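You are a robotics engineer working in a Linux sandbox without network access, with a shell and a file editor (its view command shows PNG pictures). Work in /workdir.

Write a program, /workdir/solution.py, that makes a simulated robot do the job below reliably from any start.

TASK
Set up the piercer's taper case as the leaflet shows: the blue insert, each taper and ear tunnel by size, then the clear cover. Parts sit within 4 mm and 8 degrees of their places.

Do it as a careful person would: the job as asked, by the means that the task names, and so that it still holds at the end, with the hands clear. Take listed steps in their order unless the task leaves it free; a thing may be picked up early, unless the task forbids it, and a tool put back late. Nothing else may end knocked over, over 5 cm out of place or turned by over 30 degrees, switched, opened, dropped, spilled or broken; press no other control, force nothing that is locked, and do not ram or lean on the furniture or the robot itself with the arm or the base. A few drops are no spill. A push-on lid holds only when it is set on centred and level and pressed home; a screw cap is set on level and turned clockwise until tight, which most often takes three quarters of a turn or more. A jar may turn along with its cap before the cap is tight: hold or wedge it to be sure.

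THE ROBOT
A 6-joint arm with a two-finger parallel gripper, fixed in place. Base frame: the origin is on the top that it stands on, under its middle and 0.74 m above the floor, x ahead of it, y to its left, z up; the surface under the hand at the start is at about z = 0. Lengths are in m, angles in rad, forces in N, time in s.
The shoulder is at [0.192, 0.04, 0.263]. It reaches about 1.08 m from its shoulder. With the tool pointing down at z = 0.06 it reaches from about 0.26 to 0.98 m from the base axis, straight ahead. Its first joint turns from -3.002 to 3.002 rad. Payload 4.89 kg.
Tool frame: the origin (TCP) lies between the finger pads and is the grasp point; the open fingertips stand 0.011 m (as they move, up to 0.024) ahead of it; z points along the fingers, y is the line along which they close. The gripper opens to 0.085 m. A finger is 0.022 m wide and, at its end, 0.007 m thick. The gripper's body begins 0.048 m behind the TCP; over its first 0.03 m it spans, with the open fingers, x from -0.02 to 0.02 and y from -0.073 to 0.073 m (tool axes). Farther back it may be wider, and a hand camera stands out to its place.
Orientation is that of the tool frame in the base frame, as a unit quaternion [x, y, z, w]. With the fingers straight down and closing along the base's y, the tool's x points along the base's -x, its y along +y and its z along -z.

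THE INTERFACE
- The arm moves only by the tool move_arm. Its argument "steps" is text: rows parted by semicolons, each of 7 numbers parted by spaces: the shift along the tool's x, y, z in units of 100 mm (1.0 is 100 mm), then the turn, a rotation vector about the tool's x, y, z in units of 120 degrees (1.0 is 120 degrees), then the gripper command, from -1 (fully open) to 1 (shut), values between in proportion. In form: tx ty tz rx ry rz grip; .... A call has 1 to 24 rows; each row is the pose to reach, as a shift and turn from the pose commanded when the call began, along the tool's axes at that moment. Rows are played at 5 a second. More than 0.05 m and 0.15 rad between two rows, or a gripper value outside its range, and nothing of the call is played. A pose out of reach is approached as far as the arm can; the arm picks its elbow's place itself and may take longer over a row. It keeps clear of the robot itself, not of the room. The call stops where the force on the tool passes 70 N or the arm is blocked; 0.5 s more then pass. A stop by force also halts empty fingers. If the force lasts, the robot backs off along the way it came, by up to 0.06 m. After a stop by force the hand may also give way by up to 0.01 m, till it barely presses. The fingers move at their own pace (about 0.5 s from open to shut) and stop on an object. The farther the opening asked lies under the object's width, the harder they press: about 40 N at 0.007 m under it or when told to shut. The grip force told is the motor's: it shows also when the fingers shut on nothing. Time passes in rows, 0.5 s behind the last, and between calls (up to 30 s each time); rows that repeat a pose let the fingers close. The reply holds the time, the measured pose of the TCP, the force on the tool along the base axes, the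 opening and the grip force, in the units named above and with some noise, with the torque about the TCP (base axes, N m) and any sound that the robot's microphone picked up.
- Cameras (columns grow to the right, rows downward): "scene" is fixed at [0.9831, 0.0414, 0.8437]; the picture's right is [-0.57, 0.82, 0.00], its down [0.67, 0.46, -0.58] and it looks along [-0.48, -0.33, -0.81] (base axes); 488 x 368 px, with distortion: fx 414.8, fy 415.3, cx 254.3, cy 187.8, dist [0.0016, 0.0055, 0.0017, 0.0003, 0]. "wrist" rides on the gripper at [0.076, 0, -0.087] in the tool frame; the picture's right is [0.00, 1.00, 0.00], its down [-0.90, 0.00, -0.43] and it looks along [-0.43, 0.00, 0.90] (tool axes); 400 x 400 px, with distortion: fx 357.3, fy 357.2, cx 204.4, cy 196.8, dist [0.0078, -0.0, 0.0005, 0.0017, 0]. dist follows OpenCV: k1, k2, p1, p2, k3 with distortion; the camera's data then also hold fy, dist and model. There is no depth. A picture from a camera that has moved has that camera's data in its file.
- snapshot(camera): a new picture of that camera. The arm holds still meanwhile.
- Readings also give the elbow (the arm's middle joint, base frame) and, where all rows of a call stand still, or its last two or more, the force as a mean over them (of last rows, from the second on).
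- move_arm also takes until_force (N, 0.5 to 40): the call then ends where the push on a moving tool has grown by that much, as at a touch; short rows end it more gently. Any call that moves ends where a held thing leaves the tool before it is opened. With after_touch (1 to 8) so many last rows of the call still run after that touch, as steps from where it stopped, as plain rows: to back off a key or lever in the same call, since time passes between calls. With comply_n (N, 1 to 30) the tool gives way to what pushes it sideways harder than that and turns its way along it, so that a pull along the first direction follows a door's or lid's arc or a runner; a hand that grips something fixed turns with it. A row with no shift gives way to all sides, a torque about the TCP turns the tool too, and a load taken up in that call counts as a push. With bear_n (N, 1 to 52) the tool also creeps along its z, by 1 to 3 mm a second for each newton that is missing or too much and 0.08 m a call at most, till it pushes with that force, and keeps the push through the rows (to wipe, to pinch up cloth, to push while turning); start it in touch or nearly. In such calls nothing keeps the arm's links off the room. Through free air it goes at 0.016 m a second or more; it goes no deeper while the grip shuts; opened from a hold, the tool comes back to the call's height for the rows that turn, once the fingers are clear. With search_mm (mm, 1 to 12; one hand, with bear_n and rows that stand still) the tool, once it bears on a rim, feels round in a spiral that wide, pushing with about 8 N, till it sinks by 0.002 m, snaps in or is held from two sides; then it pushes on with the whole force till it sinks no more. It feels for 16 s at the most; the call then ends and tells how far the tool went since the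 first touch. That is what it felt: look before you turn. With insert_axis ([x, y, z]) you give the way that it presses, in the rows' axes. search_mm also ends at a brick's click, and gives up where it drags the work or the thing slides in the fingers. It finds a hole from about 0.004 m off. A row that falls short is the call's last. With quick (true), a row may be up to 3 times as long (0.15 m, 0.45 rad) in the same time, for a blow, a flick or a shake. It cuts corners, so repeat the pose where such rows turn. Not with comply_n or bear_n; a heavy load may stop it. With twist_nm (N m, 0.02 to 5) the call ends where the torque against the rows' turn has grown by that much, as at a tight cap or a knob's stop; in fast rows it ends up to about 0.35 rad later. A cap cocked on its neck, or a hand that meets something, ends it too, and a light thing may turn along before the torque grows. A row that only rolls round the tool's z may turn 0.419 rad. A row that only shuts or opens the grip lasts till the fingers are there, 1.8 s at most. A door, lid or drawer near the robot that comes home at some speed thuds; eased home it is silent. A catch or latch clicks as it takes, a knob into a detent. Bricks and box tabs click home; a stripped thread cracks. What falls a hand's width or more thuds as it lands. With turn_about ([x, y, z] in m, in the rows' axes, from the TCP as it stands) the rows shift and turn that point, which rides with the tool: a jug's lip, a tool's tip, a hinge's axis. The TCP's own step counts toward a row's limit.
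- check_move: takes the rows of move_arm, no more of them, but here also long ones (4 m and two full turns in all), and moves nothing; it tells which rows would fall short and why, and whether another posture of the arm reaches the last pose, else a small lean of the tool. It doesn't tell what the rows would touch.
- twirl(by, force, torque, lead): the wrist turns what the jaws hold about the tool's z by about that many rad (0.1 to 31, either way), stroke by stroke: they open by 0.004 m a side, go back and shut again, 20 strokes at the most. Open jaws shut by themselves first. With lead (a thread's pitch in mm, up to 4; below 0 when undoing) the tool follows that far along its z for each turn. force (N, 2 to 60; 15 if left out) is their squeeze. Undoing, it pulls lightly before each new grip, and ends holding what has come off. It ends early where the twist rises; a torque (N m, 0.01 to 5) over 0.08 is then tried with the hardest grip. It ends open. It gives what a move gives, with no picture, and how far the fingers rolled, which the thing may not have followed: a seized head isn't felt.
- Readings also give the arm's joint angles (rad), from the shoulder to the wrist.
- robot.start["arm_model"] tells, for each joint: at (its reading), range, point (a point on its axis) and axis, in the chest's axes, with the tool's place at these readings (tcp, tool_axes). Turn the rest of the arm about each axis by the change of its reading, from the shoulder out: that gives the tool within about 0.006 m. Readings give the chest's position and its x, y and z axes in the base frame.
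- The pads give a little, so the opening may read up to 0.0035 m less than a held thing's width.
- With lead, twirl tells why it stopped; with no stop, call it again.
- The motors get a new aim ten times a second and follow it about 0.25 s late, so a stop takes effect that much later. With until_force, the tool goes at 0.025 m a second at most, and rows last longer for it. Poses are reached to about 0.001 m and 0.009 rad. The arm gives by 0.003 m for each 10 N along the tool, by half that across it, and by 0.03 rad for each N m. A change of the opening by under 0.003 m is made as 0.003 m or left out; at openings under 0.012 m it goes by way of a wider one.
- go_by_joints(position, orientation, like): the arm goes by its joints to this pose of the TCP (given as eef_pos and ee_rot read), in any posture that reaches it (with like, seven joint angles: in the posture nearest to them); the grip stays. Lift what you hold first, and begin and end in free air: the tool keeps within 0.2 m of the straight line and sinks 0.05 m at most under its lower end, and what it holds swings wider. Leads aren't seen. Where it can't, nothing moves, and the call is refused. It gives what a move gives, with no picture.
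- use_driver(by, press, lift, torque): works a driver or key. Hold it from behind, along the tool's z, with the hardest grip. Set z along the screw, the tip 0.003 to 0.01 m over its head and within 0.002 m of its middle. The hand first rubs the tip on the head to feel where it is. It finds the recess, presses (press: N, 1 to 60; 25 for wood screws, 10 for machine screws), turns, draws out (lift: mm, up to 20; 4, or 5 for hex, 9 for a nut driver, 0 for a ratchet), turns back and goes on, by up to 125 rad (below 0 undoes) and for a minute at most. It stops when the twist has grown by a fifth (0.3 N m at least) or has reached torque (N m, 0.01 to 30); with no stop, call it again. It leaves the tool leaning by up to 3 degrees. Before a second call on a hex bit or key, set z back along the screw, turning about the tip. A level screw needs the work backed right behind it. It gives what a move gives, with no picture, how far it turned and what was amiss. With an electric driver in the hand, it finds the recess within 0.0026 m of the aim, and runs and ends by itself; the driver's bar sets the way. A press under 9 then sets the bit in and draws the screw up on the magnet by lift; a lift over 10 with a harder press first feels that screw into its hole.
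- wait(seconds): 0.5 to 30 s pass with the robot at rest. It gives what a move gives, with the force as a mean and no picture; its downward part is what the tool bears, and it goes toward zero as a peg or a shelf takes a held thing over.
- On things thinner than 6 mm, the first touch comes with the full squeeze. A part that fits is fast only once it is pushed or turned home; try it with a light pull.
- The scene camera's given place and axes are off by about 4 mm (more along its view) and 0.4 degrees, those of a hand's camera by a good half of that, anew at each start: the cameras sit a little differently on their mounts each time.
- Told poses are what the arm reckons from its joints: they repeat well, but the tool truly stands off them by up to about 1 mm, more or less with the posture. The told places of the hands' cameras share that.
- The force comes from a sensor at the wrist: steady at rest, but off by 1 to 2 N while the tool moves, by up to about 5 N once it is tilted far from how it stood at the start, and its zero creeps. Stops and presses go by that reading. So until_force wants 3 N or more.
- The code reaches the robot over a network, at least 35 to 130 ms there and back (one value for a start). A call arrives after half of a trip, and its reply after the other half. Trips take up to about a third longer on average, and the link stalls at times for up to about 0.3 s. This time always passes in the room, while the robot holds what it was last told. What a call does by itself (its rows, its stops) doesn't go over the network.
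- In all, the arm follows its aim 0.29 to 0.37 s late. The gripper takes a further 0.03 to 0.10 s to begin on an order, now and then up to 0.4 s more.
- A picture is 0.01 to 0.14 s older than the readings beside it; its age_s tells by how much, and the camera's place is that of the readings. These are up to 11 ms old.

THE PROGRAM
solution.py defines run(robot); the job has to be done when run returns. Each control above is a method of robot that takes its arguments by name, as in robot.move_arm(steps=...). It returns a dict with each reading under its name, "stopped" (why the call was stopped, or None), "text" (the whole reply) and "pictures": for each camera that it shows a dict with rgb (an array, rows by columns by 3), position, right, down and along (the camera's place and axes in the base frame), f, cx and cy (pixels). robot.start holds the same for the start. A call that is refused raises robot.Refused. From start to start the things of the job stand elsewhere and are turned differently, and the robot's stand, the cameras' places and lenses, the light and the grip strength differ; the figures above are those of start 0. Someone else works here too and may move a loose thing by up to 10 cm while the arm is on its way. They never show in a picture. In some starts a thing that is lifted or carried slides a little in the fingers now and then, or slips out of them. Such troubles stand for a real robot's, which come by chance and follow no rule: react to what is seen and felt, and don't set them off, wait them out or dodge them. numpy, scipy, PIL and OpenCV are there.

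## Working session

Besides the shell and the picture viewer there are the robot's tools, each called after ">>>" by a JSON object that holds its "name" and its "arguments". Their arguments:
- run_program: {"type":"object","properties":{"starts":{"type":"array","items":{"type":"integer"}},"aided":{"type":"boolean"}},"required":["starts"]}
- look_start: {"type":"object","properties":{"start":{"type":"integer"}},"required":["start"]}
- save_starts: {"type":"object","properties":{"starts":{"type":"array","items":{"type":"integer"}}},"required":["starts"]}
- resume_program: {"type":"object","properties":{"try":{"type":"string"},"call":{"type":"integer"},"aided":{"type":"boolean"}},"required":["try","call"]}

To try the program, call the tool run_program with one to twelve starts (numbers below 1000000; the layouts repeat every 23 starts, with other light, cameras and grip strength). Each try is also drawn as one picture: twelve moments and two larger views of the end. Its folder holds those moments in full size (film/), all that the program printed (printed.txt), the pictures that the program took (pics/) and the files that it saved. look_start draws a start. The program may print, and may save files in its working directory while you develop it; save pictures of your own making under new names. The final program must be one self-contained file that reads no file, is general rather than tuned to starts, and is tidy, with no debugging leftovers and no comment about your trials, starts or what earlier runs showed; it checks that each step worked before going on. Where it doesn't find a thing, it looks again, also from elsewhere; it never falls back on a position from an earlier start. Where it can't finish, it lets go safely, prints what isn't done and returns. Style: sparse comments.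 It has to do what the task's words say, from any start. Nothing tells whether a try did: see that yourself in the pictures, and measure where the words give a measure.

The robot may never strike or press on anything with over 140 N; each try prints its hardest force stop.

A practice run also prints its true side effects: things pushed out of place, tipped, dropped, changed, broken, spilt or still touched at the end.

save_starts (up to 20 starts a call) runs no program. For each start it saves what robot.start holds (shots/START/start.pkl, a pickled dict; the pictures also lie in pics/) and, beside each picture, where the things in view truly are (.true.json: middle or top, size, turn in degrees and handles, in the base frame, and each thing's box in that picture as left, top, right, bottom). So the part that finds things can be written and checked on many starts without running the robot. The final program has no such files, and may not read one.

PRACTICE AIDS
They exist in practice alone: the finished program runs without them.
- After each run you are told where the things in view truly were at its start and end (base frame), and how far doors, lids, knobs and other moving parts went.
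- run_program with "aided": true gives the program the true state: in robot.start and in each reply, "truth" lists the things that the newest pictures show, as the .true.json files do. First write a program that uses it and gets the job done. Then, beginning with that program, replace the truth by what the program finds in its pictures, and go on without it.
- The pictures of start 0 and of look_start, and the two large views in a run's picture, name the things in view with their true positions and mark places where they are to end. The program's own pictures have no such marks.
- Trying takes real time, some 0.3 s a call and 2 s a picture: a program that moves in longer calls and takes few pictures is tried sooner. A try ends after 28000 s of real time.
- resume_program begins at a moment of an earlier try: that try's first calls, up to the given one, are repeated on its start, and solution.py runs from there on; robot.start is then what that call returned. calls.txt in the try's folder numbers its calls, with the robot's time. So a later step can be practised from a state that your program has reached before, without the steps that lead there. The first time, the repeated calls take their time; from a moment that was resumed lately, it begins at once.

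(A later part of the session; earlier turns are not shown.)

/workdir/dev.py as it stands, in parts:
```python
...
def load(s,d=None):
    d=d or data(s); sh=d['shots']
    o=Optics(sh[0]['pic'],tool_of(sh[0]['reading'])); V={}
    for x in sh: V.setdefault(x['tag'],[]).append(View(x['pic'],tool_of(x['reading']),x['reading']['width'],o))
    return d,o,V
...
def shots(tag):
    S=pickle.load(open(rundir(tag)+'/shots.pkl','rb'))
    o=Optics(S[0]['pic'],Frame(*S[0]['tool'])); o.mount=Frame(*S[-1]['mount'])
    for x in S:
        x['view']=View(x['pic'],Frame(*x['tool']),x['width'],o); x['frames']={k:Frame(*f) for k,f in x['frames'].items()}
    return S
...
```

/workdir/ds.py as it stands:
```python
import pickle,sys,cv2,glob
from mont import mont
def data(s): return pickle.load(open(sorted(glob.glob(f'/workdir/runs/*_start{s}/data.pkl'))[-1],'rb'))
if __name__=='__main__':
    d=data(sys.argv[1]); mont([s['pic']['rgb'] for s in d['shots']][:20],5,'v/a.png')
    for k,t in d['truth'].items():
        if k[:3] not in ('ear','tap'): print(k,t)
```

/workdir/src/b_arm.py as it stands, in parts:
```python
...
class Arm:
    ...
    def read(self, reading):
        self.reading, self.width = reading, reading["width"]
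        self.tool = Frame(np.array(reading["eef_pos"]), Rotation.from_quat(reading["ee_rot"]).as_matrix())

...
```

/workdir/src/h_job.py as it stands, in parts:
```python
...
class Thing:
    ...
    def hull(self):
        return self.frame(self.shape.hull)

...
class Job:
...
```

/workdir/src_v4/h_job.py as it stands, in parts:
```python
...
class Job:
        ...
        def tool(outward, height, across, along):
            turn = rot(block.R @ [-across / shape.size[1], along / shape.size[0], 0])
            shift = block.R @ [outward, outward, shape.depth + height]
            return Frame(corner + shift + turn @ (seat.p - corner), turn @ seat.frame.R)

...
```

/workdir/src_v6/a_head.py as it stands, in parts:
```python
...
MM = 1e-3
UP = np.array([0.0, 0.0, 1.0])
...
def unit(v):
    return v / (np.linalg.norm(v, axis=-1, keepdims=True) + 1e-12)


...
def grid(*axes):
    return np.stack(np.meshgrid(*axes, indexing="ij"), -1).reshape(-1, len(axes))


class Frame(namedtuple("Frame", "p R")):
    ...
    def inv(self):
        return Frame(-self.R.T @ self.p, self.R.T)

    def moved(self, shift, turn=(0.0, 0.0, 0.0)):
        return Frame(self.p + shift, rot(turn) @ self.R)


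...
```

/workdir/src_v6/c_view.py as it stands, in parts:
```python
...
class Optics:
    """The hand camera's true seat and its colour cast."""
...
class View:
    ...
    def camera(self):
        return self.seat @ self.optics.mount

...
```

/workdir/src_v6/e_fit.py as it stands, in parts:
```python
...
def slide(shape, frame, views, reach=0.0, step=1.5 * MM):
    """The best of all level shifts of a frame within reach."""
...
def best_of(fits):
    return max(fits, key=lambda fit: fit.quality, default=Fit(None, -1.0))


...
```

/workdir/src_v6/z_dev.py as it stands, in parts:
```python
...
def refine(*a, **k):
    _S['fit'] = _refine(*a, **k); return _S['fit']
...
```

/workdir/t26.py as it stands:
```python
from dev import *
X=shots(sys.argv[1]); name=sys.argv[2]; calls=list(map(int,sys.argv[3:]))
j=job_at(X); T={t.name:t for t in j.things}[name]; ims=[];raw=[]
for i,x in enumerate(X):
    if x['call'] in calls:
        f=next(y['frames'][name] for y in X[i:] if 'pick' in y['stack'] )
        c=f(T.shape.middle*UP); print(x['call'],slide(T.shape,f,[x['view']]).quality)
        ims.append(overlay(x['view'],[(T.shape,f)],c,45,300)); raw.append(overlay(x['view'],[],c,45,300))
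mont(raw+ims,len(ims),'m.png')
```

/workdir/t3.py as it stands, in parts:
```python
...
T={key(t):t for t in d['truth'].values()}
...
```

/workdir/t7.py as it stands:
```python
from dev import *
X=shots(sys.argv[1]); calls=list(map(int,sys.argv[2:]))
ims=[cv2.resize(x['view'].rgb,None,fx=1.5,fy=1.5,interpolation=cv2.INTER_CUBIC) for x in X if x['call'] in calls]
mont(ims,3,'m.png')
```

View /workdir/m.png

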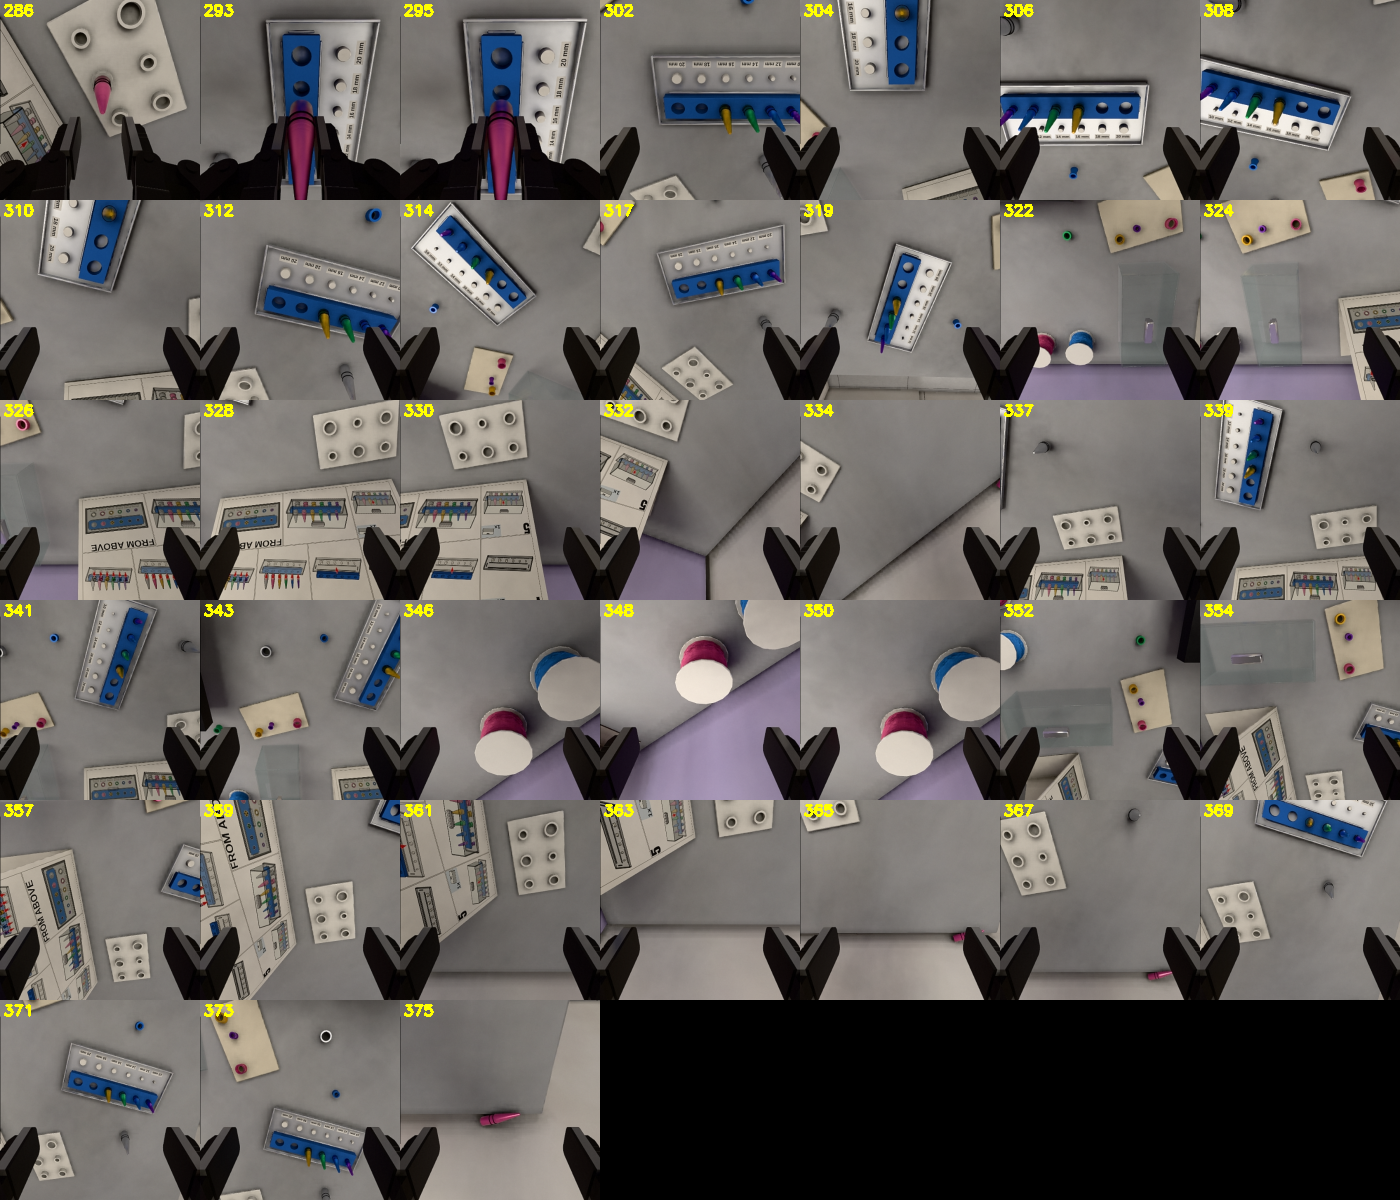

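```bash
cd /workdir && wc -l runs/030_start127/calls.txt; ls runs/030_start127/pics/*wrist.png | wc -l; grep -c snapshot runs/030_start127/calls.txt; python3 - <<'EOF'
import glob,json
F=sorted(glob.glob('/workdir/runs/030_start127/pics/*_wrist.json'))[1:]
S=[l.split() for l in open('/workdir/runs/030_start127/calls.txt') if 'snapshot' in l]
for f,s in zip(F,S):
    n=int(f.split('/')[-1].split('_')[0])
    if 284<=n<=306: print(n,s)
print(json.load(open(F[100])))
EOF
sed -n 250,266p runs/030_start127/calls.txt
```

```text
458 runs/030_start127/calls.txt
177
176
286 ['247', '496.3', 's', 'snapshot']
293 ['254', '510.9', 's', 'snapshot']
295 ['256', '512.8', 's', 'snapshot']
302 ['262', '525.5', 's', 'snapshot']
304 ['264', '529.4', 's', 'snapshot']
306 ['266', '533.4', 's', 'snapshot']
{'position': [0.7993, -0.2344, 0.4094], 'right': [1.0, 0.0084, 0.0018], 'down': [0.0068, -0.903, 0.4295], 'along': [0.0053, -0.4295, -0.9031], 'f': 357.3, 'cx': 204.4, 'cy': 196.8, 'fy': 357.2, 'dist': [0.0078, -0.0, 0.0005, 0.0017, 0], 'model': 'radial', 'age_s': 0.09}
250 504.2 s move_arm
251 506.4 s move_arm
252 508.6 s move_arm
253 510.8 s move_arm
254 510.9 s snapshot
255 512.7 s move_arm
256 512.8 s snapshot
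257 515.4 s move_arm
258 518.0 s move_arm
259 519.6 s move_arm
260 521.2 s move_arm
261 525.4 s move_arm
262 525.5 s snapshot
263 529.4 s move_arm
264 529.4 s snapshot
265 533.3 s move_arm
266 533.4 s snapshot
```

```bash
cd /workdir && cat > solution.py <<'EOF'
def run(robot):
    s = robot.start
    print({k: s[k] for k in ('time', 'eef_pos', 'width', 'grasp_force', 'contact_force', 'stopped')})
    for cam in ('wrist', 'scene'):
        r = robot.snapshot(camera=cam)
        print(cam, [(t['centre'], t['tilt']) for t in r['truth'] if t['name'] == 'taper' and abs(max(t['size']) - 0.081) < 0.0015])
EOF
ls runs/030_start127/pics | grep -v wrist
```

```text
000_scene.json
000_scene.png
```

>>> {"name": "resume_program", "arguments": {"try": "030_start127", "call": 258, "aided": true}}

```text
start 127: the program ran to its end; ended at 518 s after 2 calls; force stops 0; side effects: wj taper pink is still touched; picture: runs/032_start127/film.png
truly, at the start (base frame, m): taper case middle [0.521, -0.085, 0.007], turned -106.0 degrees; taper insert middle [0.501, -0.294, 0.008], turned -171.0 degrees; taper middle [0.76, -0.251, 0.041], turned -170.0 degrees; ear tunnel middle [0.27, -0.262, 0.014], turned -19.0 degrees; taper middle [0.715, -0.317, 0.042], turned -170.0 degrees; ear tunnel middle [0.398, -0.041, 0.008], turned -96.0 degrees; taper middle [0.825, -0.298, 0.044], turned -170.0 degrees; ear tunnel middle [0.125, -0.276, 0.008], turned -7.0 degrees; taper middle [0.815, -0.241, 0.045], turned -170.0 degrees; ear tunnel middle [0.236, -0.284, 0.014], turned -164.0 degrees; taper middle [0.77, -0.308, 0.047], turned -170.0 degrees; ear tunnel middle [0.34, -0.253, 0.014], turned -164.0 degrees; taper middle [0.678, -0.058, 0.042], turned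 -126.0 degrees; ear tunnel middle [0.273, -0.069, 0.008], turned 176.0 degrees; case cover middle [0.294, -0.452, 0.058], turned -88.0 degrees; leaflet middle [0.663, -0.496, 0.133], turned -173.0 degrees
truly, at the end (base frame, m): taper case middle [0.521, -0.086, 0.007], turned -106.0 degrees; taper insert middle [0.542, -0.092, 0.012], turned -107.0 degrees; taper middle [0.568, -0.008, 0.039], turned 39.0 degrees; ear tunnel middle [0.27, -0.262, 0.014], turned -19.0 degrees; taper middle [0.559, -0.039, 0.04], turned -96.0 degrees; ear tunnel middle [0.398, -0.041, 0.008], turned -96.0 degrees; taper middle [0.548, -0.071, 0.042], turned 38.0 degrees; taper middle [0.538, -0.105, 0.043], turned -97.0 degrees; ear tunnel middle [0.236, -0.284, 0.014], turned -164.0 degrees; taper middle [0.527, -0.145, 0.061], turned -73.0 degrees; taper middle [0.678, -0.058, 0.042], turned -126.0 degrees; ear tunnel middle [0.273, -0.069, 0.008], turned 176.0 degrees; case cover middle [0.294, -0.452, 0.058], turned -88.0 degrees; drip board middle [0.28, -0.242, 0.003], turned -164.0 degrees; drying rack middle [0.765, -0.279, 0.009], turned -170.0 degrees; leaflet middle [0.663, -0.496, 0.133], turned -173.0 degrees
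{'time': 518.0, 'eef_pos': [0.5284, -0.1397, 0.0609], 'width': 0.0192, 'grasp_force': 30.7, 'contact_force': [-0.4, 0.3, 1.3], 'stopped': "stopped in row 10: the force on the tool changed by as much as was asked; the commanded pose now lies on the row's line, as far along as the tool got"}
wrist [([0.527, -0.145, 0.061], 0)]
scene [([0.527, -0.145, 0.061], 0)]
```

>>> {"name": "resume_program", "arguments": {"try": "030_start127", "call": 260, "aided": true}}

```text
start 127: the program ran to its end; ended at 521 s after 2 calls; force stops 0; side effects: none; picture: runs/033_start127/film.png
truly, at the start (base frame, m): taper case middle [0.521, -0.085, 0.007], turned -106.0 degrees; taper insert middle [0.501, -0.294, 0.008], turned -171.0 degrees; taper middle [0.76, -0.251, 0.041], turned -170.0 degrees; ear tunnel middle [0.27, -0.262, 0.014], turned -19.0 degrees; taper middle [0.715, -0.317, 0.042], turned -170.0 degrees; ear tunnel middle [0.398, -0.041, 0.008], turned -96.0 degrees; taper middle [0.825, -0.298, 0.044], turned -170.0 degrees; ear tunnel middle [0.125, -0.276, 0.008], turned -7.0 degrees; taper middle [0.815, -0.241, 0.045], turned -170.0 degrees; ear tunnel middle [0.236, -0.284, 0.014], turned -164.0 degrees; taper middle [0.77, -0.308, 0.047], turned -170.0 degrees; ear tunnel middle [0.34, -0.253, 0.014], turned -164.0 degrees; taper middle [0.678, -0.058, 0.042], turned -126.0 degrees; ear tunnel middle [0.273, -0.069, 0.008], turned 176.0 degrees; case cover middle [0.294, -0.452, 0.058], turned -88.0 degrees; leaflet middle [0.663, -0.496, 0.133], turned -173.0 degrees
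truly, at the end (base frame, m): taper case middle [0.521, -0.086, 0.007], turned -106.0 degrees; taper insert middle [0.542, -0.092, 0.012], turned -107.0 degrees; taper middle [0.568, -0.008, 0.039], turned 39.0 degrees; ear tunnel middle [0.27, -0.262, 0.014], turned -19.0 degrees; taper middle [0.559, -0.039, 0.04], turned -96.0 degrees; ear tunnel middle [0.398, -0.041, 0.008], turned -96.0 degrees; taper middle [0.548, -0.071, 0.042], turned 38.0 degrees; ear tunnel middle [0.125, -0.276, 0.008], turned -7.0 degrees; taper middle [0.539, -0.105, 0.043], turned -96.0 degrees; ear tunnel middle [0.236, -0.284, 0.014], turned -164.0 degrees; taper middle [0.787, -0.11, 0.01], turned -153.0 degrees; taper middle [0.678, -0.058, 0.042], turned -126.0 degrees; ear tunnel middle [0.273, -0.069, 0.008], turned 176.0 degrees; case cover middle [0.294, -0.452, 0.058], turned -88.0 degrees; drip board middle [0.28, -0.242, 0.003], turned -164.0 degrees; drying rack middle [0.765, -0.279, 0.009], turned -170.0 degrees
{'time': 521.2, 'eef_pos': [0.5282, -0.1396, 0.1516], 'width': 0.0252, 'grasp_force': 0.0, 'contact_force': [0.1, 0.5, 0.1], 'stopped': None}
wrist []
scene [([0.78, -0.113, 0.01], 90)]
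```

>>> {"name": "resume_program", "arguments": {"try": "030_start127", "call": 250, "aided": true}}

```text
start 127: the program ran to its end; ended at 504 s after 2 calls; force stops 0; side effects: wj taper pink is still touched; picture: runs/034_start127/film.png
truly, at the start (base frame, m): taper case middle [0.521, -0.085, 0.007], turned -106.0 degrees; taper insert middle [0.501, -0.294, 0.008], turned -171.0 degrees; taper middle [0.76, -0.251, 0.041], turned -170.0 degrees; ear tunnel middle [0.27, -0.262, 0.014], turned -19.0 degrees; taper middle [0.715, -0.317, 0.042], turned -170.0 degrees; ear tunnel middle [0.398, -0.041, 0.008], turned -96.0 degrees; taper middle [0.825, -0.298, 0.044], turned -170.0 degrees; ear tunnel middle [0.125, -0.276, 0.008], turned -7.0 degrees; taper middle [0.815, -0.241, 0.045], turned -170.0 degrees; ear tunnel middle [0.236, -0.284, 0.014], turned -164.0 degrees; taper middle [0.77, -0.308, 0.047], turned -170.0 degrees; ear tunnel middle [0.34, -0.253, 0.014], turned -164.0 degrees; taper middle [0.678, -0.058, 0.042], turned -126.0 degrees; ear tunnel middle [0.273, -0.069, 0.008], turned 176.0 degrees; case cover middle [0.294, -0.452, 0.058], turned -88.0 degrees; leaflet middle [0.663, -0.496, 0.133], turned -173.0 degrees
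truly, at the end (base frame, m): taper case middle [0.521, -0.086, 0.007], turned -106.0 degrees; taper insert middle [0.542, -0.092, 0.012], turned -107.0 degrees; taper middle [0.568, -0.008, 0.039], turned 39.0 degrees; taper middle [0.559, -0.039, 0.04], turned -96.0 degrees; ear tunnel middle [0.398, -0.041, 0.008], turned -96.0 degrees; taper middle [0.548, -0.071, 0.042], turned 38.0 degrees; ear tunnel middle [0.125, -0.276, 0.008], turned -7.0 degrees; taper middle [0.538, -0.105, 0.043], turned -97.0 degrees; taper middle [0.77, -0.307, 0.047], turned -170.0 degrees; taper middle [0.678, -0.058, 0.042], turned -126.0 degrees; ear tunnel middle [0.273, -0.069, 0.008], turned 176.0 degrees; case cover middle [0.294, -0.452, 0.058], turned -88.0 degrees; drying rack middle [0.765, -0.279, 0.009], turned -170.0 degrees; leaflet middle [0.663, -0.496, 0.133], turned -173.0 degrees
{'time': 504.2, 'eef_pos': [0.7698, -0.3072, 0.0478], 'width': 0.0196, 'grasp_force': 31.1, 'contact_force': [-0.2, 0.7, 0.7], 'stopped': None}
wrist [([0.77, -0.307, 0.047], 0)]
scene [([0.77, -0.307, 0.047], 0)]
```

>>> {"name": "resume_program", "arguments": {"try": "030_start127", "call": 255, "aided": true}}

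```text
start 127: the program ran to its end; ended at 513 s after 2 calls; force stops 0; side effects: wj taper pink is still touched; picture: runs/035_start127/film.png
truly, at the start (base frame, m): taper case middle [0.521, -0.085, 0.007], turned -106.0 degrees; taper insert middle [0.501, -0.294, 0.008], turned -171.0 degrees; taper middle [0.76, -0.251, 0.041], turned -170.0 degrees; ear tunnel middle [0.27, -0.262, 0.014], turned -19.0 degrees; taper middle [0.715, -0.317, 0.042], turned -170.0 degrees; ear tunnel middle [0.398, -0.041, 0.008], turned -96.0 degrees; taper middle [0.825, -0.298, 0.044], turned -170.0 degrees; ear tunnel middle [0.125, -0.276, 0.008], turned -7.0 degrees; taper middle [0.815, -0.241, 0.045], turned -170.0 degrees; ear tunnel middle [0.236, -0.284, 0.014], turned -164.0 degrees; taper middle [0.77, -0.308, 0.047], turned -170.0 degrees; ear tunnel middle [0.34, -0.253, 0.014], turned -164.0 degrees; taper middle [0.678, -0.058, 0.042], turned -126.0 degrees; ear tunnel middle [0.273, -0.069, 0.008], turned 176.0 degrees; case cover middle [0.294, -0.452, 0.058], turned -88.0 degrees; leaflet middle [0.663, -0.496, 0.133], turned -173.0 degrees
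truly, at the end (base frame, m): taper case middle [0.521, -0.086, 0.007], turned -106.0 degrees; taper insert middle [0.542, -0.092, 0.012], turned -107.0 degrees; taper middle [0.568, -0.008, 0.039], turned 39.0 degrees; ear tunnel middle [0.27, -0.262, 0.014], turned -19.0 degrees; taper middle [0.559, -0.039, 0.04], turned -96.0 degrees; ear tunnel middle [0.398, -0.041, 0.008], turned -96.0 degrees; taper middle [0.548, -0.071, 0.042], turned 38.0 degrees; ear tunnel middle [0.125, -0.276, 0.008], turned -7.0 degrees; taper middle [0.538, -0.105, 0.043], turned -97.0 degrees; ear tunnel middle [0.236, -0.284, 0.014], turned -164.0 degrees; taper middle [0.528, -0.139, 0.105], turned -82.0 degrees; taper middle [0.678, -0.058, 0.042], turned -126.0 degrees; ear tunnel middle [0.273, -0.069, 0.008], turned 176.0 degrees; case cover middle [0.294, -0.452, 0.058], turned -88.0 degrees; drip board middle [0.28, -0.242, 0.003], turned -164.0 degrees; drying rack middle [0.765, -0.279, 0.009], turned -170.0 degrees
{'time': 512.7, 'eef_pos': [0.5279, -0.1396, 0.1064], 'width': 0.0196, 'grasp_force': 30.7, 'contact_force': [-0.4, 0.0, 0.2], 'stopped': None}
wrist [([0.528, -0.139, 0.105], 0)]
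scene [([0.528, -0.139, 0.105], 0)]
```

```bash
cd /workdir && grep -h " hold slid" runs/02[038]_*/log.txt runs/031*/log.txt | awk '{print $4}' | sort -n | uniq -c | tr '\n' ';'; echo; grep -H " hold slid" runs/02[038]_*/log.txt runs/031*/log.txt | awk '$4<-1.2||$4>1.2' | cut -c6-170 | head -50
```

```text
      3 -3.5;      3 -3.0;     13 -2.5;     23 -2.0;     31 -1.5;      3 -1.4;     53 -1.0;      4 -0.9;     21 -0.5;      2 -0.4;    295 -0.0;    626 0.0;      1 0.5;      4 1.0;      1 1.5;      3 2.0;      1 2.5;      2 3.0;      2 6.0;
020_start16/log.txt:[177]   hold slid -1.5 [ 0.6 -0.  40.3] lean 0.3 w 15.5 (586.5,-89.1,144.1) tilt 0 err [-0.5 -0.1  1.1] true tilt 0
020_start16/log.txt:[208]   hold slid -1.5 [ 0.5 -0.  39.7] lean 0.0 w 17.8 (586.0,-123.3,119.9) tilt 0 err [ 0.  -0.3  0.9] true tilt 0
020_start16/log.txt:[210]   hold slid -1.5 [ 0.5  0.  39.7] lean 0.0 w 17.8 (586.3,-123.7,93.3) tilt 0 err [ 0.3 -0.7  1.3] true tilt 0
020_start16/log.txt:[271]   hold slid -1.5 [ 0.3  0.  39.9] lean 0.2 w 21.5 (588.4,-196.3,96.9) tilt 0 err [ 0.4 -0.3  0.9] true tilt 0
020_start2/log.txt:[124]   hold slid -2.0 [-2.5 -0.  39.8] lean -5.1 w 13.7 (746.8,-221.3,118.0) tilt 0 err [-0.2 -0.3  2. ] true tilt 0
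020_start2/log.txt:[126]   hold slid -2.0 [-2.5  0.  39.8] lean -5.1 w 13.7 (747.0,-220.0,90.1) tilt 0 err [-0.   0.   1.1] true tilt 0
020_start22/log.txt:[438]   hold slid -2.0 [-0.2  0.  23. ] lean -0.2 w 14.7 (661.3,-190.8,58.3) tilt 0 err [-0.7  0.2  0.3] true tilt 0
020_start23/log.txt:[56]   hold slid 6.0 [-0.6 -0.  35.6] lean -0.0 w 38.0 (565.9,-225.8,57.0) yaw 174.6 tilt 0.3 err [ 0.9  0.2 -1. ] true yaw 174.0 tilt 2
020_start23/log.txt:[58]   hold slid 6.0 [-0.6 -0.  35.6] lean -0.0 w 38.0 (566.0,-226.0,51.2) yaw 174.0 tilt 0.3 err [ 1.  -0.  -0.8] true yaw 174.0 tilt 2
020_start23/log.txt:[125]   hold slid -1.5 [-0.4  0.  40.5] lean -0.3 w 13.6 (621.1,-231.1,117.3) tilt 0 err [0.1 0.9 0.3] true tilt 0
020_start23/log.txt:[127]   hold slid -1.5 [-0.4 -0.  40.5] lean -0.3 w 13.6 (621.2,-232.2,90.0) tilt 0 err [0.2 0.8 1. ] true tilt 0
020_start23/log.txt:[156]   hold slid -1.5 [-0.1 -0.  39.4] lean -0.3 w 15.6 (587.6,-228.0,143.5) tilt 0 err [0.6 1.  1.5] true tilt 0
020_start23/log.txt:[158]   hold slid -1.5 [-0.1  0.  39.4] lean -0.3 w 15.6 (587.8,-228.1,91.6) tilt 0 err [0.8 0.9 0.6] true tilt 0
020_start25/log.txt:[124]   hold slid -2.0 [-2.2 -0.  40.6] lean -5.0 w 13.4 (746.3,-220.4,118.0) tilt 0 err [-0.7 -0.4  2. ] true tilt 0
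020_start25/log.txt:[126]   hold slid -2.5 [-2.2  0.  40.1] lean -5.0 w 13.4 (746.5,-220.1,90.4) tilt 0 err [-0.5 -0.1  2.4] true tilt 0
020_start26/log.txt:[96]   hold slid 2.0 [ 3.3 -0.  44.9] lean 5.2 w 11.5 (627.2,-152.6,112.7) tilt 0 err [ 0.2  0.4 -0.3] true tilt 0
020_start26/log.txt:[98]   hold slid 2.0 [ 3.2 -0.  44.9] lean 5.2 w 11.5 (627.8,-153.7,88.5) tilt 0 err [ 0.8  1.3 -0.5] true tilt 0
020_start26/log.txt:[526]   hold slid 3.0 [  0.2   0.  128.3] lean -0.0 w 15.8 (706.2,-108.1,159.8) yaw -136.5 tilt 0.2 err [1.2 1.9 0.8] true yaw -137.0 tilt 0
020_start26/log.txt:[528]   hold slid 3.0 [  0.2  -0.  128.3] lean -0.0 w 15.8 (705.9,-108.3,107.0) yaw -136.5 tilt 0.3 err [0.9 1.7 0. ] true yaw -137.0 tilt 0
020_start29/log.txt:[161]   hold slid -1.5 [-0.5  0.  40.3] lean -0.0 w 15.6 (620.6,-179.5,91.7) tilt 0 err [-1.4 -0.5  1.7] true tilt 0
020_start8/log.txt:[352]   hold slid -1.4 [10.2  0.  40.5] lean 19.8 w 17.6 (643.3,-140.7,93.3) tilt 0 err [ 0.3 -1.7  0.3] true tilt 0
020_start8/log.txt:[411]   hold slid -2.0 [ 0.2  0.  39. ] lean 0.2 w 21.2 (649.2,-68.2,124.2) tilt 0 err [ 0.2 -1.2  1.2] true tilt 0
020_start8/log.txt:[413]   hold slid -2.5 [ 0.2  0.  38.5] lean 0.2 w 21.2 (649.0,-68.2,95.9) tilt 0 err [ 1.  -1.2  1.9] true tilt 0
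023_start73/log.txt:[126]   hold slid -1.5 [ 0.1 -0.  39.9] lean -0.2 w 13.6 (673.7,-203.1,117.6) tilt 0 err [-0.3 -0.1  1.6] true tilt 0
023_start73/log.txt:[222]   hold slid -2.0 [-2.2  0.  40.4] lean -4.7 w 19.5 (673.1,-97.5,146.6) tilt 0 err [ 0.1 -0.5  1.6] true tilt 0
023_start73/log.txt:[224]   hold slid -1.5 [-2.3 -0.  40.8] lean -4.7 w 19.5 (672.8,-97.8,94.8) tilt 0 err [-0.2 -0.8  1.8] true tilt 0
023_start76/log.txt:[179]   hold slid -1.4 [10.7  0.  41.5] lean 20.1 w 15.6 (661.9,-113.9,119.1) tilt 0 err [-1.1  1.1  1.1] true tilt 0
023_start76/log.txt:[181]   hold slid -1.4 [10.7 -0.  41.5] lean 20.1 w 15.6 (661.6,-112.5,91.5) tilt 0 err [-0.4  0.5  1.5] true tilt 1
023_start76/log.txt:[273]   hold slid -1.5 [ 0.1  0.  39.5] lean -0.2 w 21.6 (732.4,-194.6,123.4) tilt 0 err [-0.6  0.4  0.4] true tilt 0
023_start76/log.txt:[275]   hold slid -2.5 [ 0.  -0.  38.5] lean -0.2 w 21.6 (732.6,-194.9,96.6) tilt 0 err [-0.4  0.1  2.6] true tilt 0
023_start76/log.txt:[279]   hold slid -2.5 [ 0.  -0.  38.5] lean -0.2 w 21.6 (730.1,-191.6,95.6) tilt 0 err [-0.9  0.4  2.6] true tilt 1
023_start76/log.txt:[283]   hold slid -1.5 [ 0.1 -0.  39.5] lean -0.2 w 21.6 (729.4,-191.9,94.9) tilt 0 err [-0.6  0.1  1.9] true tilt 1
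023_start76/log.txt:[287]   hold slid -1.5 [ 0.  -0.  39.5] lean -0.2 w 21.6 (729.6,-191.3,95.1) tilt 0 err [-0.4  0.7  1.1] true tilt 1
023_start78/log.txt:[136]   hold slid 1.5 [-0.3  0.  43.7] lean -0.1 w 13.6 (597.7,-235.6,89.4) tilt 0 err [-0.3  0.4  0.4] true tilt 0
023_start80/log.txt:[195]   hold slid -2.0 [-2.8 -0.  40. ] lean -5.0 w 17.5 (631.2,-110.4,120.7) tilt 0 err [ 0.2 -0.4  1.7] true tilt 1
023_start80/log.txt:[197]   hold slid -2.0 [-2.8 -0.  40. ] lean -5.0 w 17.5 (630.4,-111.0,92.9) tilt 0 err [ 0.4 -1.   0.9] true tilt 1
023_start87/log.txt:[334]   hold slid -1.5 [ 0.   0.  39.9] lean 0.3 w 21.5 (794.4,-117.6,123.0) tilt 0 err [-0.6 -0.6  1. ] true tilt 0
023_start88/log.txt:[287]   hold slid -2.0 [-0.6 -0.  39.5] lean -0.1 w 21.7 (712.0,-215.9,97.5) tilt 0 err [ 0.  -0.9  1.5] true tilt 0
023_start89/log.txt:[161]   hold slid -2.0 [ 0.5 -0.  39.9] lean 0.1 w 15.6 (516.1,-112.1,144.1) tilt 0 err [-0.9  0.9  2.1] true tilt 0
023_start89/log.txt:[163]   hold slid -2.0 [ 0.5 -0.  39.9] lean 0.1 w 15.6 (515.3,-111.9,91.5) tilt 0 err [-0.7  0.1  1.5] true tilt 0
023_start89/log.txt:[192]   hold slid -1.5 [-0.5 -0.  39.5] lean -0.3 w 17.5 (520.2,-146.8,120.7) tilt 0 err [-0.8  0.2  1.7] true tilt 0
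023_start89/log.txt:[194]   hold slid -1.5 [-0.5 -0.  39.5] lean -0.3 w 17.5 (520.3,-146.8,92.6) tilt 0 err [0.3 0.2 1.6] true tilt 0
023_start89/log.txt:[252]   hold slid -2.0 [-0.   0.  38.9] lean 0.2 w 21.5 (530.4,-219.3,148.8) tilt 0 err [0.4 0.7 1.8] true tilt 0
023_start89/log.txt:[254]   hold slid -2.0 [-0.  -0.  38.9] lean 0.2 w 21.5 (530.4,-219.2,95.7) tilt 0 err [-0.6  0.8  1.7] true tilt 0
023_start90/log.txt:[191]   hold slid -2.0 [ 2.8  0.  40.6] lean 5.1 w 17.7 (596.7,-253.4,93.9) tilt 0 err [0.7 0.6 0.9] true tilt 0
023_start90/log.txt:[252]   hold slid 2.5 [-0.2 -0.  44. ] lean 0.3 w 21.3 (523.9,-255.2,119.3) tilt 0 err [ 0.9 -0.2  0.3] true tilt 0
023_start90/log.txt:[254]   hold slid 2.0 [-0.2  0.  43.5] lean 0.3 w 21.3 (524.6,-254.4,96.3) tilt 0 err [1.6 0.6 0.3] true tilt 0
028_start100/log.txt:[123]   hold slid -1.5 [ 0.8  0.  40.1] lean 0.2 w 13.7 (637.0,-210.7,116.7) tilt 0 err [-0.   0.3  0.7] true tilt 0
028_start100/log.txt:[125]   hold slid -1.5 [ 0.7 -0.  40.1] lean 0.2 w 13.7 (637.6,-210.7,89.9) tilt 0 err [-0.4 -0.7  0.9] true tilt 0
028_start101/log.txt:[190]   hold slid -2.0 [-1.9 -0.  40.7] lean -4.9 w 15.6 (614.8,-207.0,144.0) tilt 0 err [-0.2  0.   2. ] true tilt 0
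```

```bash
cd /workdir && python3 - <<'EOF'
import cv2,numpy as np,glob,json
P=[f'runs/030_start127/pics/{n}_wrist.png' for n in (263,293,295)]+sorted(glob.glob('runs/035_start127/pics/*wrist.png'))[-1:]+sorted(glob.glob('runs/032_start127/pics/*wrist.png'))[-1:]
for p in P: print(p,json.load(open(p[:-4]+'.json'))['position'])
cv2.imwrite('m.png',np.hstack([cv2.resize(cv2.imread(p)[130:400,130:280],None,fx=2,fy=2,interpolation=cv2.INTER_CUBIC) for p in P]))
EOF
```

```text
runs/030_start127/pics/263_wrist.png [0.5167, -0.1783, 0.1811]
runs/030_start127/pics/293_wrist.png [0.5061, -0.2147, 0.2082]
runs/030_start127/pics/295_wrist.png [0.5068, -0.2139, 0.193]
runs/035_start127/pics/298_wrist.png [0.5062, -0.2136, 0.193]
runs/032_start127/pics/299_wrist.png [0.5068, -0.214, 0.1473]
```

View /workdir/m.png

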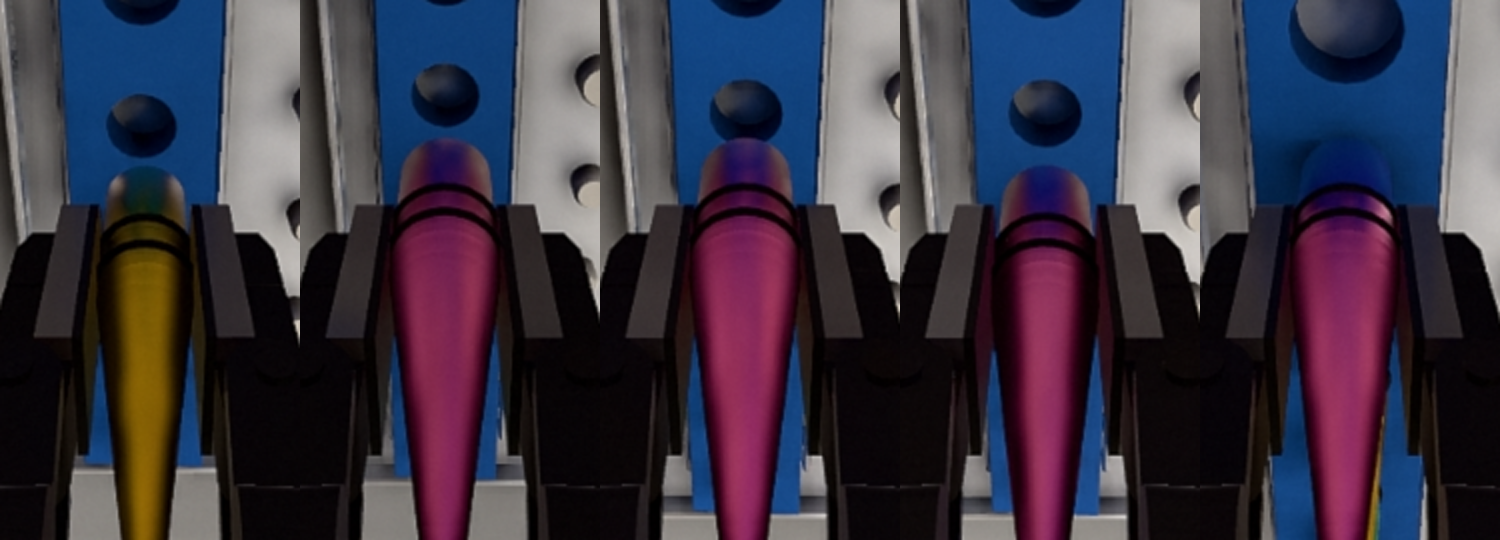

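```bash
cd /workdir && cat dev.py | head -60; cat > t30.py <<'EOF'
import glob,pickle,numpy as np,sys
exec(open('/workdir/src/a_head.py').read())
np.set_printoptions(precision=1,suppress=True,linewidth=200)
n=0
for f in sorted(glob.glob('/workdir/runs/0*/shots.pkl')):
    tag=f.split('/')[-2]
    if int(tag[:3]) not in (15,16,17,18,19,20,23,28,31): continue
    for x in pickle.load(open(f,'rb')):
        if not x.get('load') or not x.get('grip') or x['load'] not in x['truth']: continue
        t=x['truth'][x['load']]; tool=Frame(*x['tool']); g=Frame(*x['grip'])
        name=x['load']; h={'insert':.015,'cover':.116}.get(name) or (.016 if 'tunnel' in name else .0693+.0028*(int(name[:2])-10)/2)
        d=tool.inv()(t['centre'])-g(h/2*UP); n+=1
        if np.abs(d).max()>.0022: print(tag,x['call'],name,d*1e3,t['tilt'])
print(n)
EOF
python3 t30.py
```

```text
import pickle,glob,sys,time,numpy as np,cv2
from mont import mont
from ds import data
import os
for f in ('a_head','b_arm','c_view','d_shape','e_fit','f_find','g_plan','h_job'):
    if os.path.exists(f'/workdir/src/{f}.py'): exec(compile(open(f'/workdir/src/{f}.py').read(),f'/workdir/src/{f}.py','exec'))
np.set_printoptions(precision=2,suppress=True,linewidth=200)
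S=(46,47,50,51,55,58,61,62,64,66)
def tool_of(r): return Frame(np.array(r['eef_pos']),Rotation.from_quat(r['ee_rot']).as_matrix())
def load(s,d=None):
    d=d or data(s); sh=d['shots']
    o=Optics(sh[0]['pic'],tool_of(sh[0]['reading'])); V={}
    for x in sh: V.setdefault(x['tag'],[]).append(View(x['pic'],tool_of(x['reading']),x['reading']['width'],o))
    return d,o,V
def gray(a,lo,hi): return cv2.cvtColor(np.clip((a-lo)/(hi-lo)*255,0,255).astype(np.uint8),cv2.COLOR_GRAY2RGB)
def level(x,y,z,yaw): return Frame(np.array([x,y,z],float),spin(yaw))
def tframe(t,shape):
    c=np.array(t['centre']); yaw=np.radians(t['yaw'])
    if not shape.round: return level(c[0],c[1],max(0,c[2]-t['size'][2]/2) if c[2]-t['size'][2]/2>.002 else 0,yaw)
    R=spin(yaw)@rot([0,np.radians(t['tilt']),0]); return Frame(c-R[:,2]*shape.length/2,R)
def overlay(view,items,centre=None,half=None,out=400):
    if centre is None: c=np.array([199.5,199.5]); half=200
    else: c=view.project(centre)
    k=out/(2*half); M=np.array([[k,0,out/2-k*c[0]],[0,k,out/2-k*c[1]]])
    im=cv2.warpAffine(view.rgb,M,(out,out),flags=cv2.INTER_CUBIC)
    for shape,frame in items:
        tr=Trace(shape,frame,view)
        for p,kd,sh in zip(tr.pixels,tr.kinds,tr.shown):
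            q=M@np.r_[p,1]
            if sh: cv2.circle(im,tuple(int(v*16) for v in q),18,[(255,255,0),(0,255,0),(255,0,0),(0,255,255),(255,0,255)][kd],-1,cv2.LINE_AA,4)
    return im
def ortho(view,frame,z,w,h,res):
    u=(np.arange(int(w/res))+.5)*res-w/2; v=h/2-(np.arange(int(h/res))+.5)*res
    U,Vv=np.meshgrid(u,v); uv=view.project(frame(np.stack([U,Vv,0*U+z],-1)))
    return cv2.remap(view.rgb/(view.optics.cast*view.level).astype(np.float32),uv.astype(np.float32),None,cv2.INTER_CUBIC),view.shows(uv)
def calibrated(s,fresh=False):
    d,o,V=load(s); C=Case(); f=tframe(d['truth']['taper case'],C); v=V['taper case']
    if os.path.exists(f'cache/{s}.pkl') and not fresh:
        m,f,q=pickle.load(open(f'cache/{s}.pkl','rb')); o.mount=Frame(*m); f=Frame(*f)
    else:
        f,q=calibrate(C,f,v); pickle.dump((tuple(o.mount),tuple(f),q),open(f'cache/{s}.pkl','wb'))
    return d,o,V,f,q
def rundir(tag): return sorted(glob.glob(f'/workdir/runs/*{tag}'))[-1]
def shots(tag):
    S=pickle.load(open(rundir(tag)+'/shots.pkl','rb'))
    o=Optics(S[0]['pic'],Frame(*S[0]['tool'])); o.mount=Frame(*S[-1]['mount'])
    for x in S:
        x['view']=View(x['pic'],Frame(*x['tool']),x['width'],o); x['frames']={k:Frame(*f) for k,f in x['frames'].items()}
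    return S
class _R: pass
def job_at(S,k=-1):
    r=_R(); r.start=pickle.load(open('/workdir/shots/0/start.pkl','rb')); j=Job(r); j.optics=S[0]['view'].optics
    for t in j.things: t.frame=S[k]['frames'].get(t.name)
    return j
def key(t):
    n = t['name']; w = round(t['size'][0] * 1000)
    return {'taper': f'{w-2} mm taper', 'ear tunnel': f'{w-4} mm ear tunnel', 'taper case': 'case', 'taper insert': 'insert', 'case cover': 'cover', 'drip board': 'board', 'drying rack': 'rack'}.get(n, n)
018_start2 284 20 mm taper [ 2.5  0.  -1.2] 0
018_start2 286 20 mm taper [ 2.9  0.2 -0.9] 0
018_start2 290 20 mm taper [ 2.8 -0.1 -0.8] 0
018_start2 294 20 mm taper [ 2.6  0.  -1.4] 1
018_start2 2320 20 mm ear tunnel [19.8 -0.6 98.1] 0
018_start2 2322 20 mm ear tunnel [ 7.5 -0.  45.1] 0
018_start22 250 14 mm taper [2.1 0.3 3.3] 1
018_start22 252 14 mm taper [2.3 0.7 2.6] 0
018_start22 362 18 mm taper [-18.7  12.3  48.4] 44
018_start22 364 18 mm taper [-18.7  12.3  48.7] 45
019_start21 235 18 mm taper [ 0.5  0.5 41.1] 1
019_start21 285 20 mm taper [ 1.7 -2.2 48.3] 5
020_start22 436 12 mm ear tunnel [ 0.7  0.2 -2.4] 0
020_start22 614 18 mm ear tunnel [-79.6 234.8  98.5] 0
020_start22 616 18 mm ear tunnel [-79.4 234.6  42.9] 0
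020_start22 646 20 mm ear tunnel [-249.1    8.4  107.4] 0
020_start22 648 20 mm ear tunnel [-249.8    7.7   51.5] 0
020_start23 56 insert [ 0.9 -0.3  5. ] 2
020_start23 58 insert [ 1.  -0.1  5.2] 2
020_start23 563 cover [ 2.3 -0.8 -0.2] 2
020_start23 585 cover [ 3.  -0.2 -0.8] 2
020_start23 596 cover [ 2.6 -0.5 -0.9] 2
020_start23 607 cover [ 2.4 -0.9 -0.7] 2
020_start26 526 cover [ 2.2 -0.5  3.8] 0
020_start26 528 cover [ 1.8 -0.6  3. ] 0
023_start90 160 14 mm taper [ 2.3  0.2 -0.2] 0
023_start90 252 20 mm taper [0.8 0.2 2.8] 0
023_start90 254 20 mm taper [ 1.6 -0.6  2.3] 0
028_start93 415 14 mm taper [ 4.4  0.1 -7.6] 1
028_start93 417 14 mm taper [ 3.9  0.1 -7.4] 1
028_start93 421 14 mm taper [ 3.7  0.  -7.1] 0
028_start93 425 14 mm taper [ 3.7  0.2 -7.3] 0
028_start93 429 14 mm taper [ 3.4  0.2 -7.4] 0
028_start93 433 14 mm taper [ 3.9 -0.2 -7.2] 0
028_start93 437 14 mm taper [ 3.6  0.3 -6.8] 1
028_start93 441 14 mm taper [ 3.4  0.3 -7.1] 1
1406
```

```bash
cd /workdir && mv mont.py mont2.py && ls __pycache__ | grep mont; grep -h "mont(" t7.py t26.py | cut -c1-200; cat > mont.py <<'EOF'
import cv2,numpy as np
def mont(I,n=4,path='/workdir/m.png',*a,**k):
    I=list(I); I+=[I[0]*0]*(-len(I)%n)
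    cv2.imwrite(path if isinstance(path,str) else '/workdir/m.png',np.vstack([np.hstack(I[i:i+n]) for i in range(0,len(I),n)])[...,::-1])
EOF
cat > t31.py <<'EOF'
from dev import *
out=[]
for f in sorted(glob.glob('/workdir/runs/0*/shots.pkl')):
    tag=f.split('/')[-2]
    if int(tag[:3]) not in (20,23,28,31): continue
    S=shots(tag); o=S[0]['view'].optics
    for k,x in enumerate(S):
        if x.get('load') and x.get('grip') and x['load'] in x['truth'] and 'sight' in x['stack'] and ('bring' in x['stack'] or S[k-1]['stack'][-3]=='bring'):
            out.append(dict(tag=tag,call=x['call'],pic=x['pic'],tool=x['tool'],width=x['width'],mount=x['mount'],casts=o.casts[:12],load=x['load'],grip=x['grip'],truth=x['truth'][x['load']],bring='bring' in x['stack']))
pickle.dump(out,open('holds.pkl','wb')); print(len(out))
EOF
python3 t31.py; ls -la holds.pkl
```

```text
mont(ims,3,'m.png')
mont(raw+ims,len(ims),'m.png')
1060
-rw-r--r-- 1 agent agent 509917963 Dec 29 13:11 holds.pklls: cannot access '__pycache__': No such file or directory
```

```bash
cd /workdir && cat > t32.py <<'EOF'
from dev import *
H=pickle.load(open('holds.pkl','rb'))
class _R: start=pickle.load(open('/workdir/shots/0/start.pkl','rb'))
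J=Job(_R()); T={t.name:t for t in J.things}
def setup(h):
    o=Optics(h['pic'],Frame(*h['tool'])); o.mount=Frame(*h['mount']); o.casts=list(h['casts'])
    tool=Frame(*h['tool']); return T[h['load']].shape,tool,Frame(*h['grip']),View(h['pic'],tool,h['width'],o)
def kind(n): return ('steel ' if n[:2]=='20' else '')+n.split()[-1]
def true_d(h,sh,tool,g):
    top=sh.length if sh.round else sh.hull[:,2].max(); return (tool.inv()(h['truth']['centre'])-g(top/2*UP))*1e3
if __name__=='__main__':
    R={}; t0=time.time()
    SH=grid(np.r_[-8:9],[0],np.r_[-8:11])*MM
    for h in H[::2][:int(sys.argv[1])]:
        sh,tool,g,v=setup(h); d=true_d(h,sh,tool,g)
        if np.abs(d).max()>15: continue
        same=slide(sh,tool@g,[v]); best=best_of(slide(sh,tool@g.moved(s),[v]) for s in SH)
        fit=refine(sh,best.frame,[v],(2,.3,2,0,0,0),tool.R,(2,1.5,1.5))
        e=lambda f:((tool.inv()@f.frame).p-g.p)*1e3
        R.setdefault(kind(h['load']),[]).append(np.r_[(e(best)-d)[::2],(e(fit)-d)[::2],same.quality,best.quality,fit.quality])
    print(time.time()-t0)
    for k,r in R.items():
        r=np.array(r); print(k,len(r),'\n mean',r.mean(0),'\n std ',r.std(0),'\n min ',r.min(0),'\n max ',r.max(0))
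EOF
timeout 560 python3 t32.py 530
```

```text
147.67077946662903
insert 38 
 mean [-0.77  0.15 -0.69  0.27  0.61  0.65  0.67] 
 std  [0.66 0.82 0.56 0.52 0.08 0.03 0.03] 
 min  [-2.02 -1.3  -1.98 -0.52  0.21  0.54  0.58] 
 max  [0.96 2.   0.42 2.37 0.69 0.69 0.73]
taper 190 
 mean [-4.83  6.56 -5.04  6.71  0.25  0.38  0.38] 
 std  [2.58 3.94 2.52 3.9  0.14 0.04 0.04] 
 min  [-8.17 -2.52 -8.8  -1.94 -0.22  0.27  0.27] 
 max  [ 1.76 11.15  1.12 11.74  0.48  0.57  0.6 ]
steel taper 38 
 mean [-2.65  3.05 -1.93  1.78  0.44  0.59  0.59] 
 std  [2.21 3.31 1.89 2.81 0.15 0.02 0.03] 
 min  [-7.75 -2.85 -6.51 -1.23  0.1   0.54  0.52] 
 max  [ 0.22 10.45  0.26  8.03  0.61  0.65  0.64]
tunnel 189 
 mean [-0.73  0.52 -0.7   0.53  0.38  0.41  0.42] 
 std  [2.02 2.6  1.79 2.31 0.16 0.14 0.15] 
 min  [-7.48 -7.86 -7.15 -8.67 -0.17  0.07  0.04] 
 max  [ 8.31 10.2   8.03 10.2   0.62  0.62  0.62]
steel tunnel 36 
 mean [-1.66  1.18 -1.25  0.64  0.38  0.42  0.42] 
 std  [3.31 4.35 3.51 4.79 0.15 0.13 0.13] 
 min  [-8.78 -7.5  -9.11 -8.72  0.02  0.21  0.19] 
 max  [ 7.37 10.24  8.66 11.39  0.68  0.68  0.68]
cover 37 
 mean [ 0.34 -1.04 -0.16 -1.03  0.65  0.68  0.69] 
 std  [0.58 0.44 0.6  0.5  0.07 0.06 0.05] 
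 min  [-1.19 -2.4  -1.37 -2.02  0.48  0.59  0.57] 
 max  [ 1.21 -0.4   0.87 -0.07  0.74  0.78  0.77]
```

```bash
cd /workdir && cat > t33.py <<'EOF'
from t32 import *
R={}
for h in H:
    sh,tool,g,v=setup(h); d=true_d(h,sh,tool,g)
    if np.abs(d).max()>15 or not sh.round: continue
    f=tool@g; u=unit(np.cross(f(sh.middle*UP)-v.camera.p,tool.R[:,1])); ut=tool.R.T@u
    ss=np.r_[-8:8.1:.4]; q=np.array([slide(sh,f.moved(s*MM*u),[v]).quality for s in ss]); i=q.argmax()
    R.setdefault(kind(h['load']),[]).append((h['tag'],h['call'],h['load'],np.r_[ss[i],q[i],q[20],d[0],d[2],d@ut,ut[0],ut[2]],q))
pickle.dump(R,open('t33.pkl','wb'))
for k,r in R.items():
    a=np.array([x[3] for x in r]); ok=(a[:,1]>.25)&(np.abs(a[:,0])<2.5)
    print(k,len(a),'s mean/std',a[ok,0].mean(),a[ok,0].std(),'true',a[ok,3:6].mean(0),a[ok,3:6].std(0),'u',a[:,6:].mean(0),'corr x,z',np.corrcoef(a[ok][:,[0,3,4]].T)[0,1:], 'slope x',np.polyfit(a[ok,0],a[ok,3],1))
    for x in r:
        if abs(x[3][0])>1.9 and x[3][1]>.18 and x[3][1]>x[3][2]+.08: print('   ',*x[:3],x[3][:6])
EOF
timeout 560 python3 t33.py
```

```text
taper 380 s mean/std 0.367567567567575 0.3965077648631692 true [ 0.35 -0.38 -0.07] [0.66 0.74 0.51] u [-0.81 -0.58] corr x,z [-0.01 -0.37] slope x [-0.01  0.35]
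steel taper 76 s mean/std 0.4105263157894811 0.4153562033041868 true [ 0.31 -0.19 -0.14] [0.64 0.61 0.63] u [-0.81 -0.59] corr x,z [-0.36 -0.53] slope x [-0.55  0.54]
tunnel 378 s mean/std 0.18348623853211735 0.27556350765752374 true [ 0.2  -0.12 -0.09] [0.51 0.38 0.45] u [-0.81 -0.58] corr x,z [-0.3  -0.19] slope x [-0.56  0.3 ]
steel tunnel 72 s mean/std 0.2865671641791118 0.35107320425048766 true [ 0.08 -0.06 -0.03] [0.46 0.35 0.44] u [-0.81 -0.58] corr x,z [-0.17  0.02] slope x [-0.22  0.14]
    023_start73 436 20 mm ear tunnel [ 2.4   0.27  0.19  0.22  0.   -0.18]
    031_start127 440 20 mm ear tunnel [ 8.    0.19  0.02 -0.1  -0.24  0.23]
```

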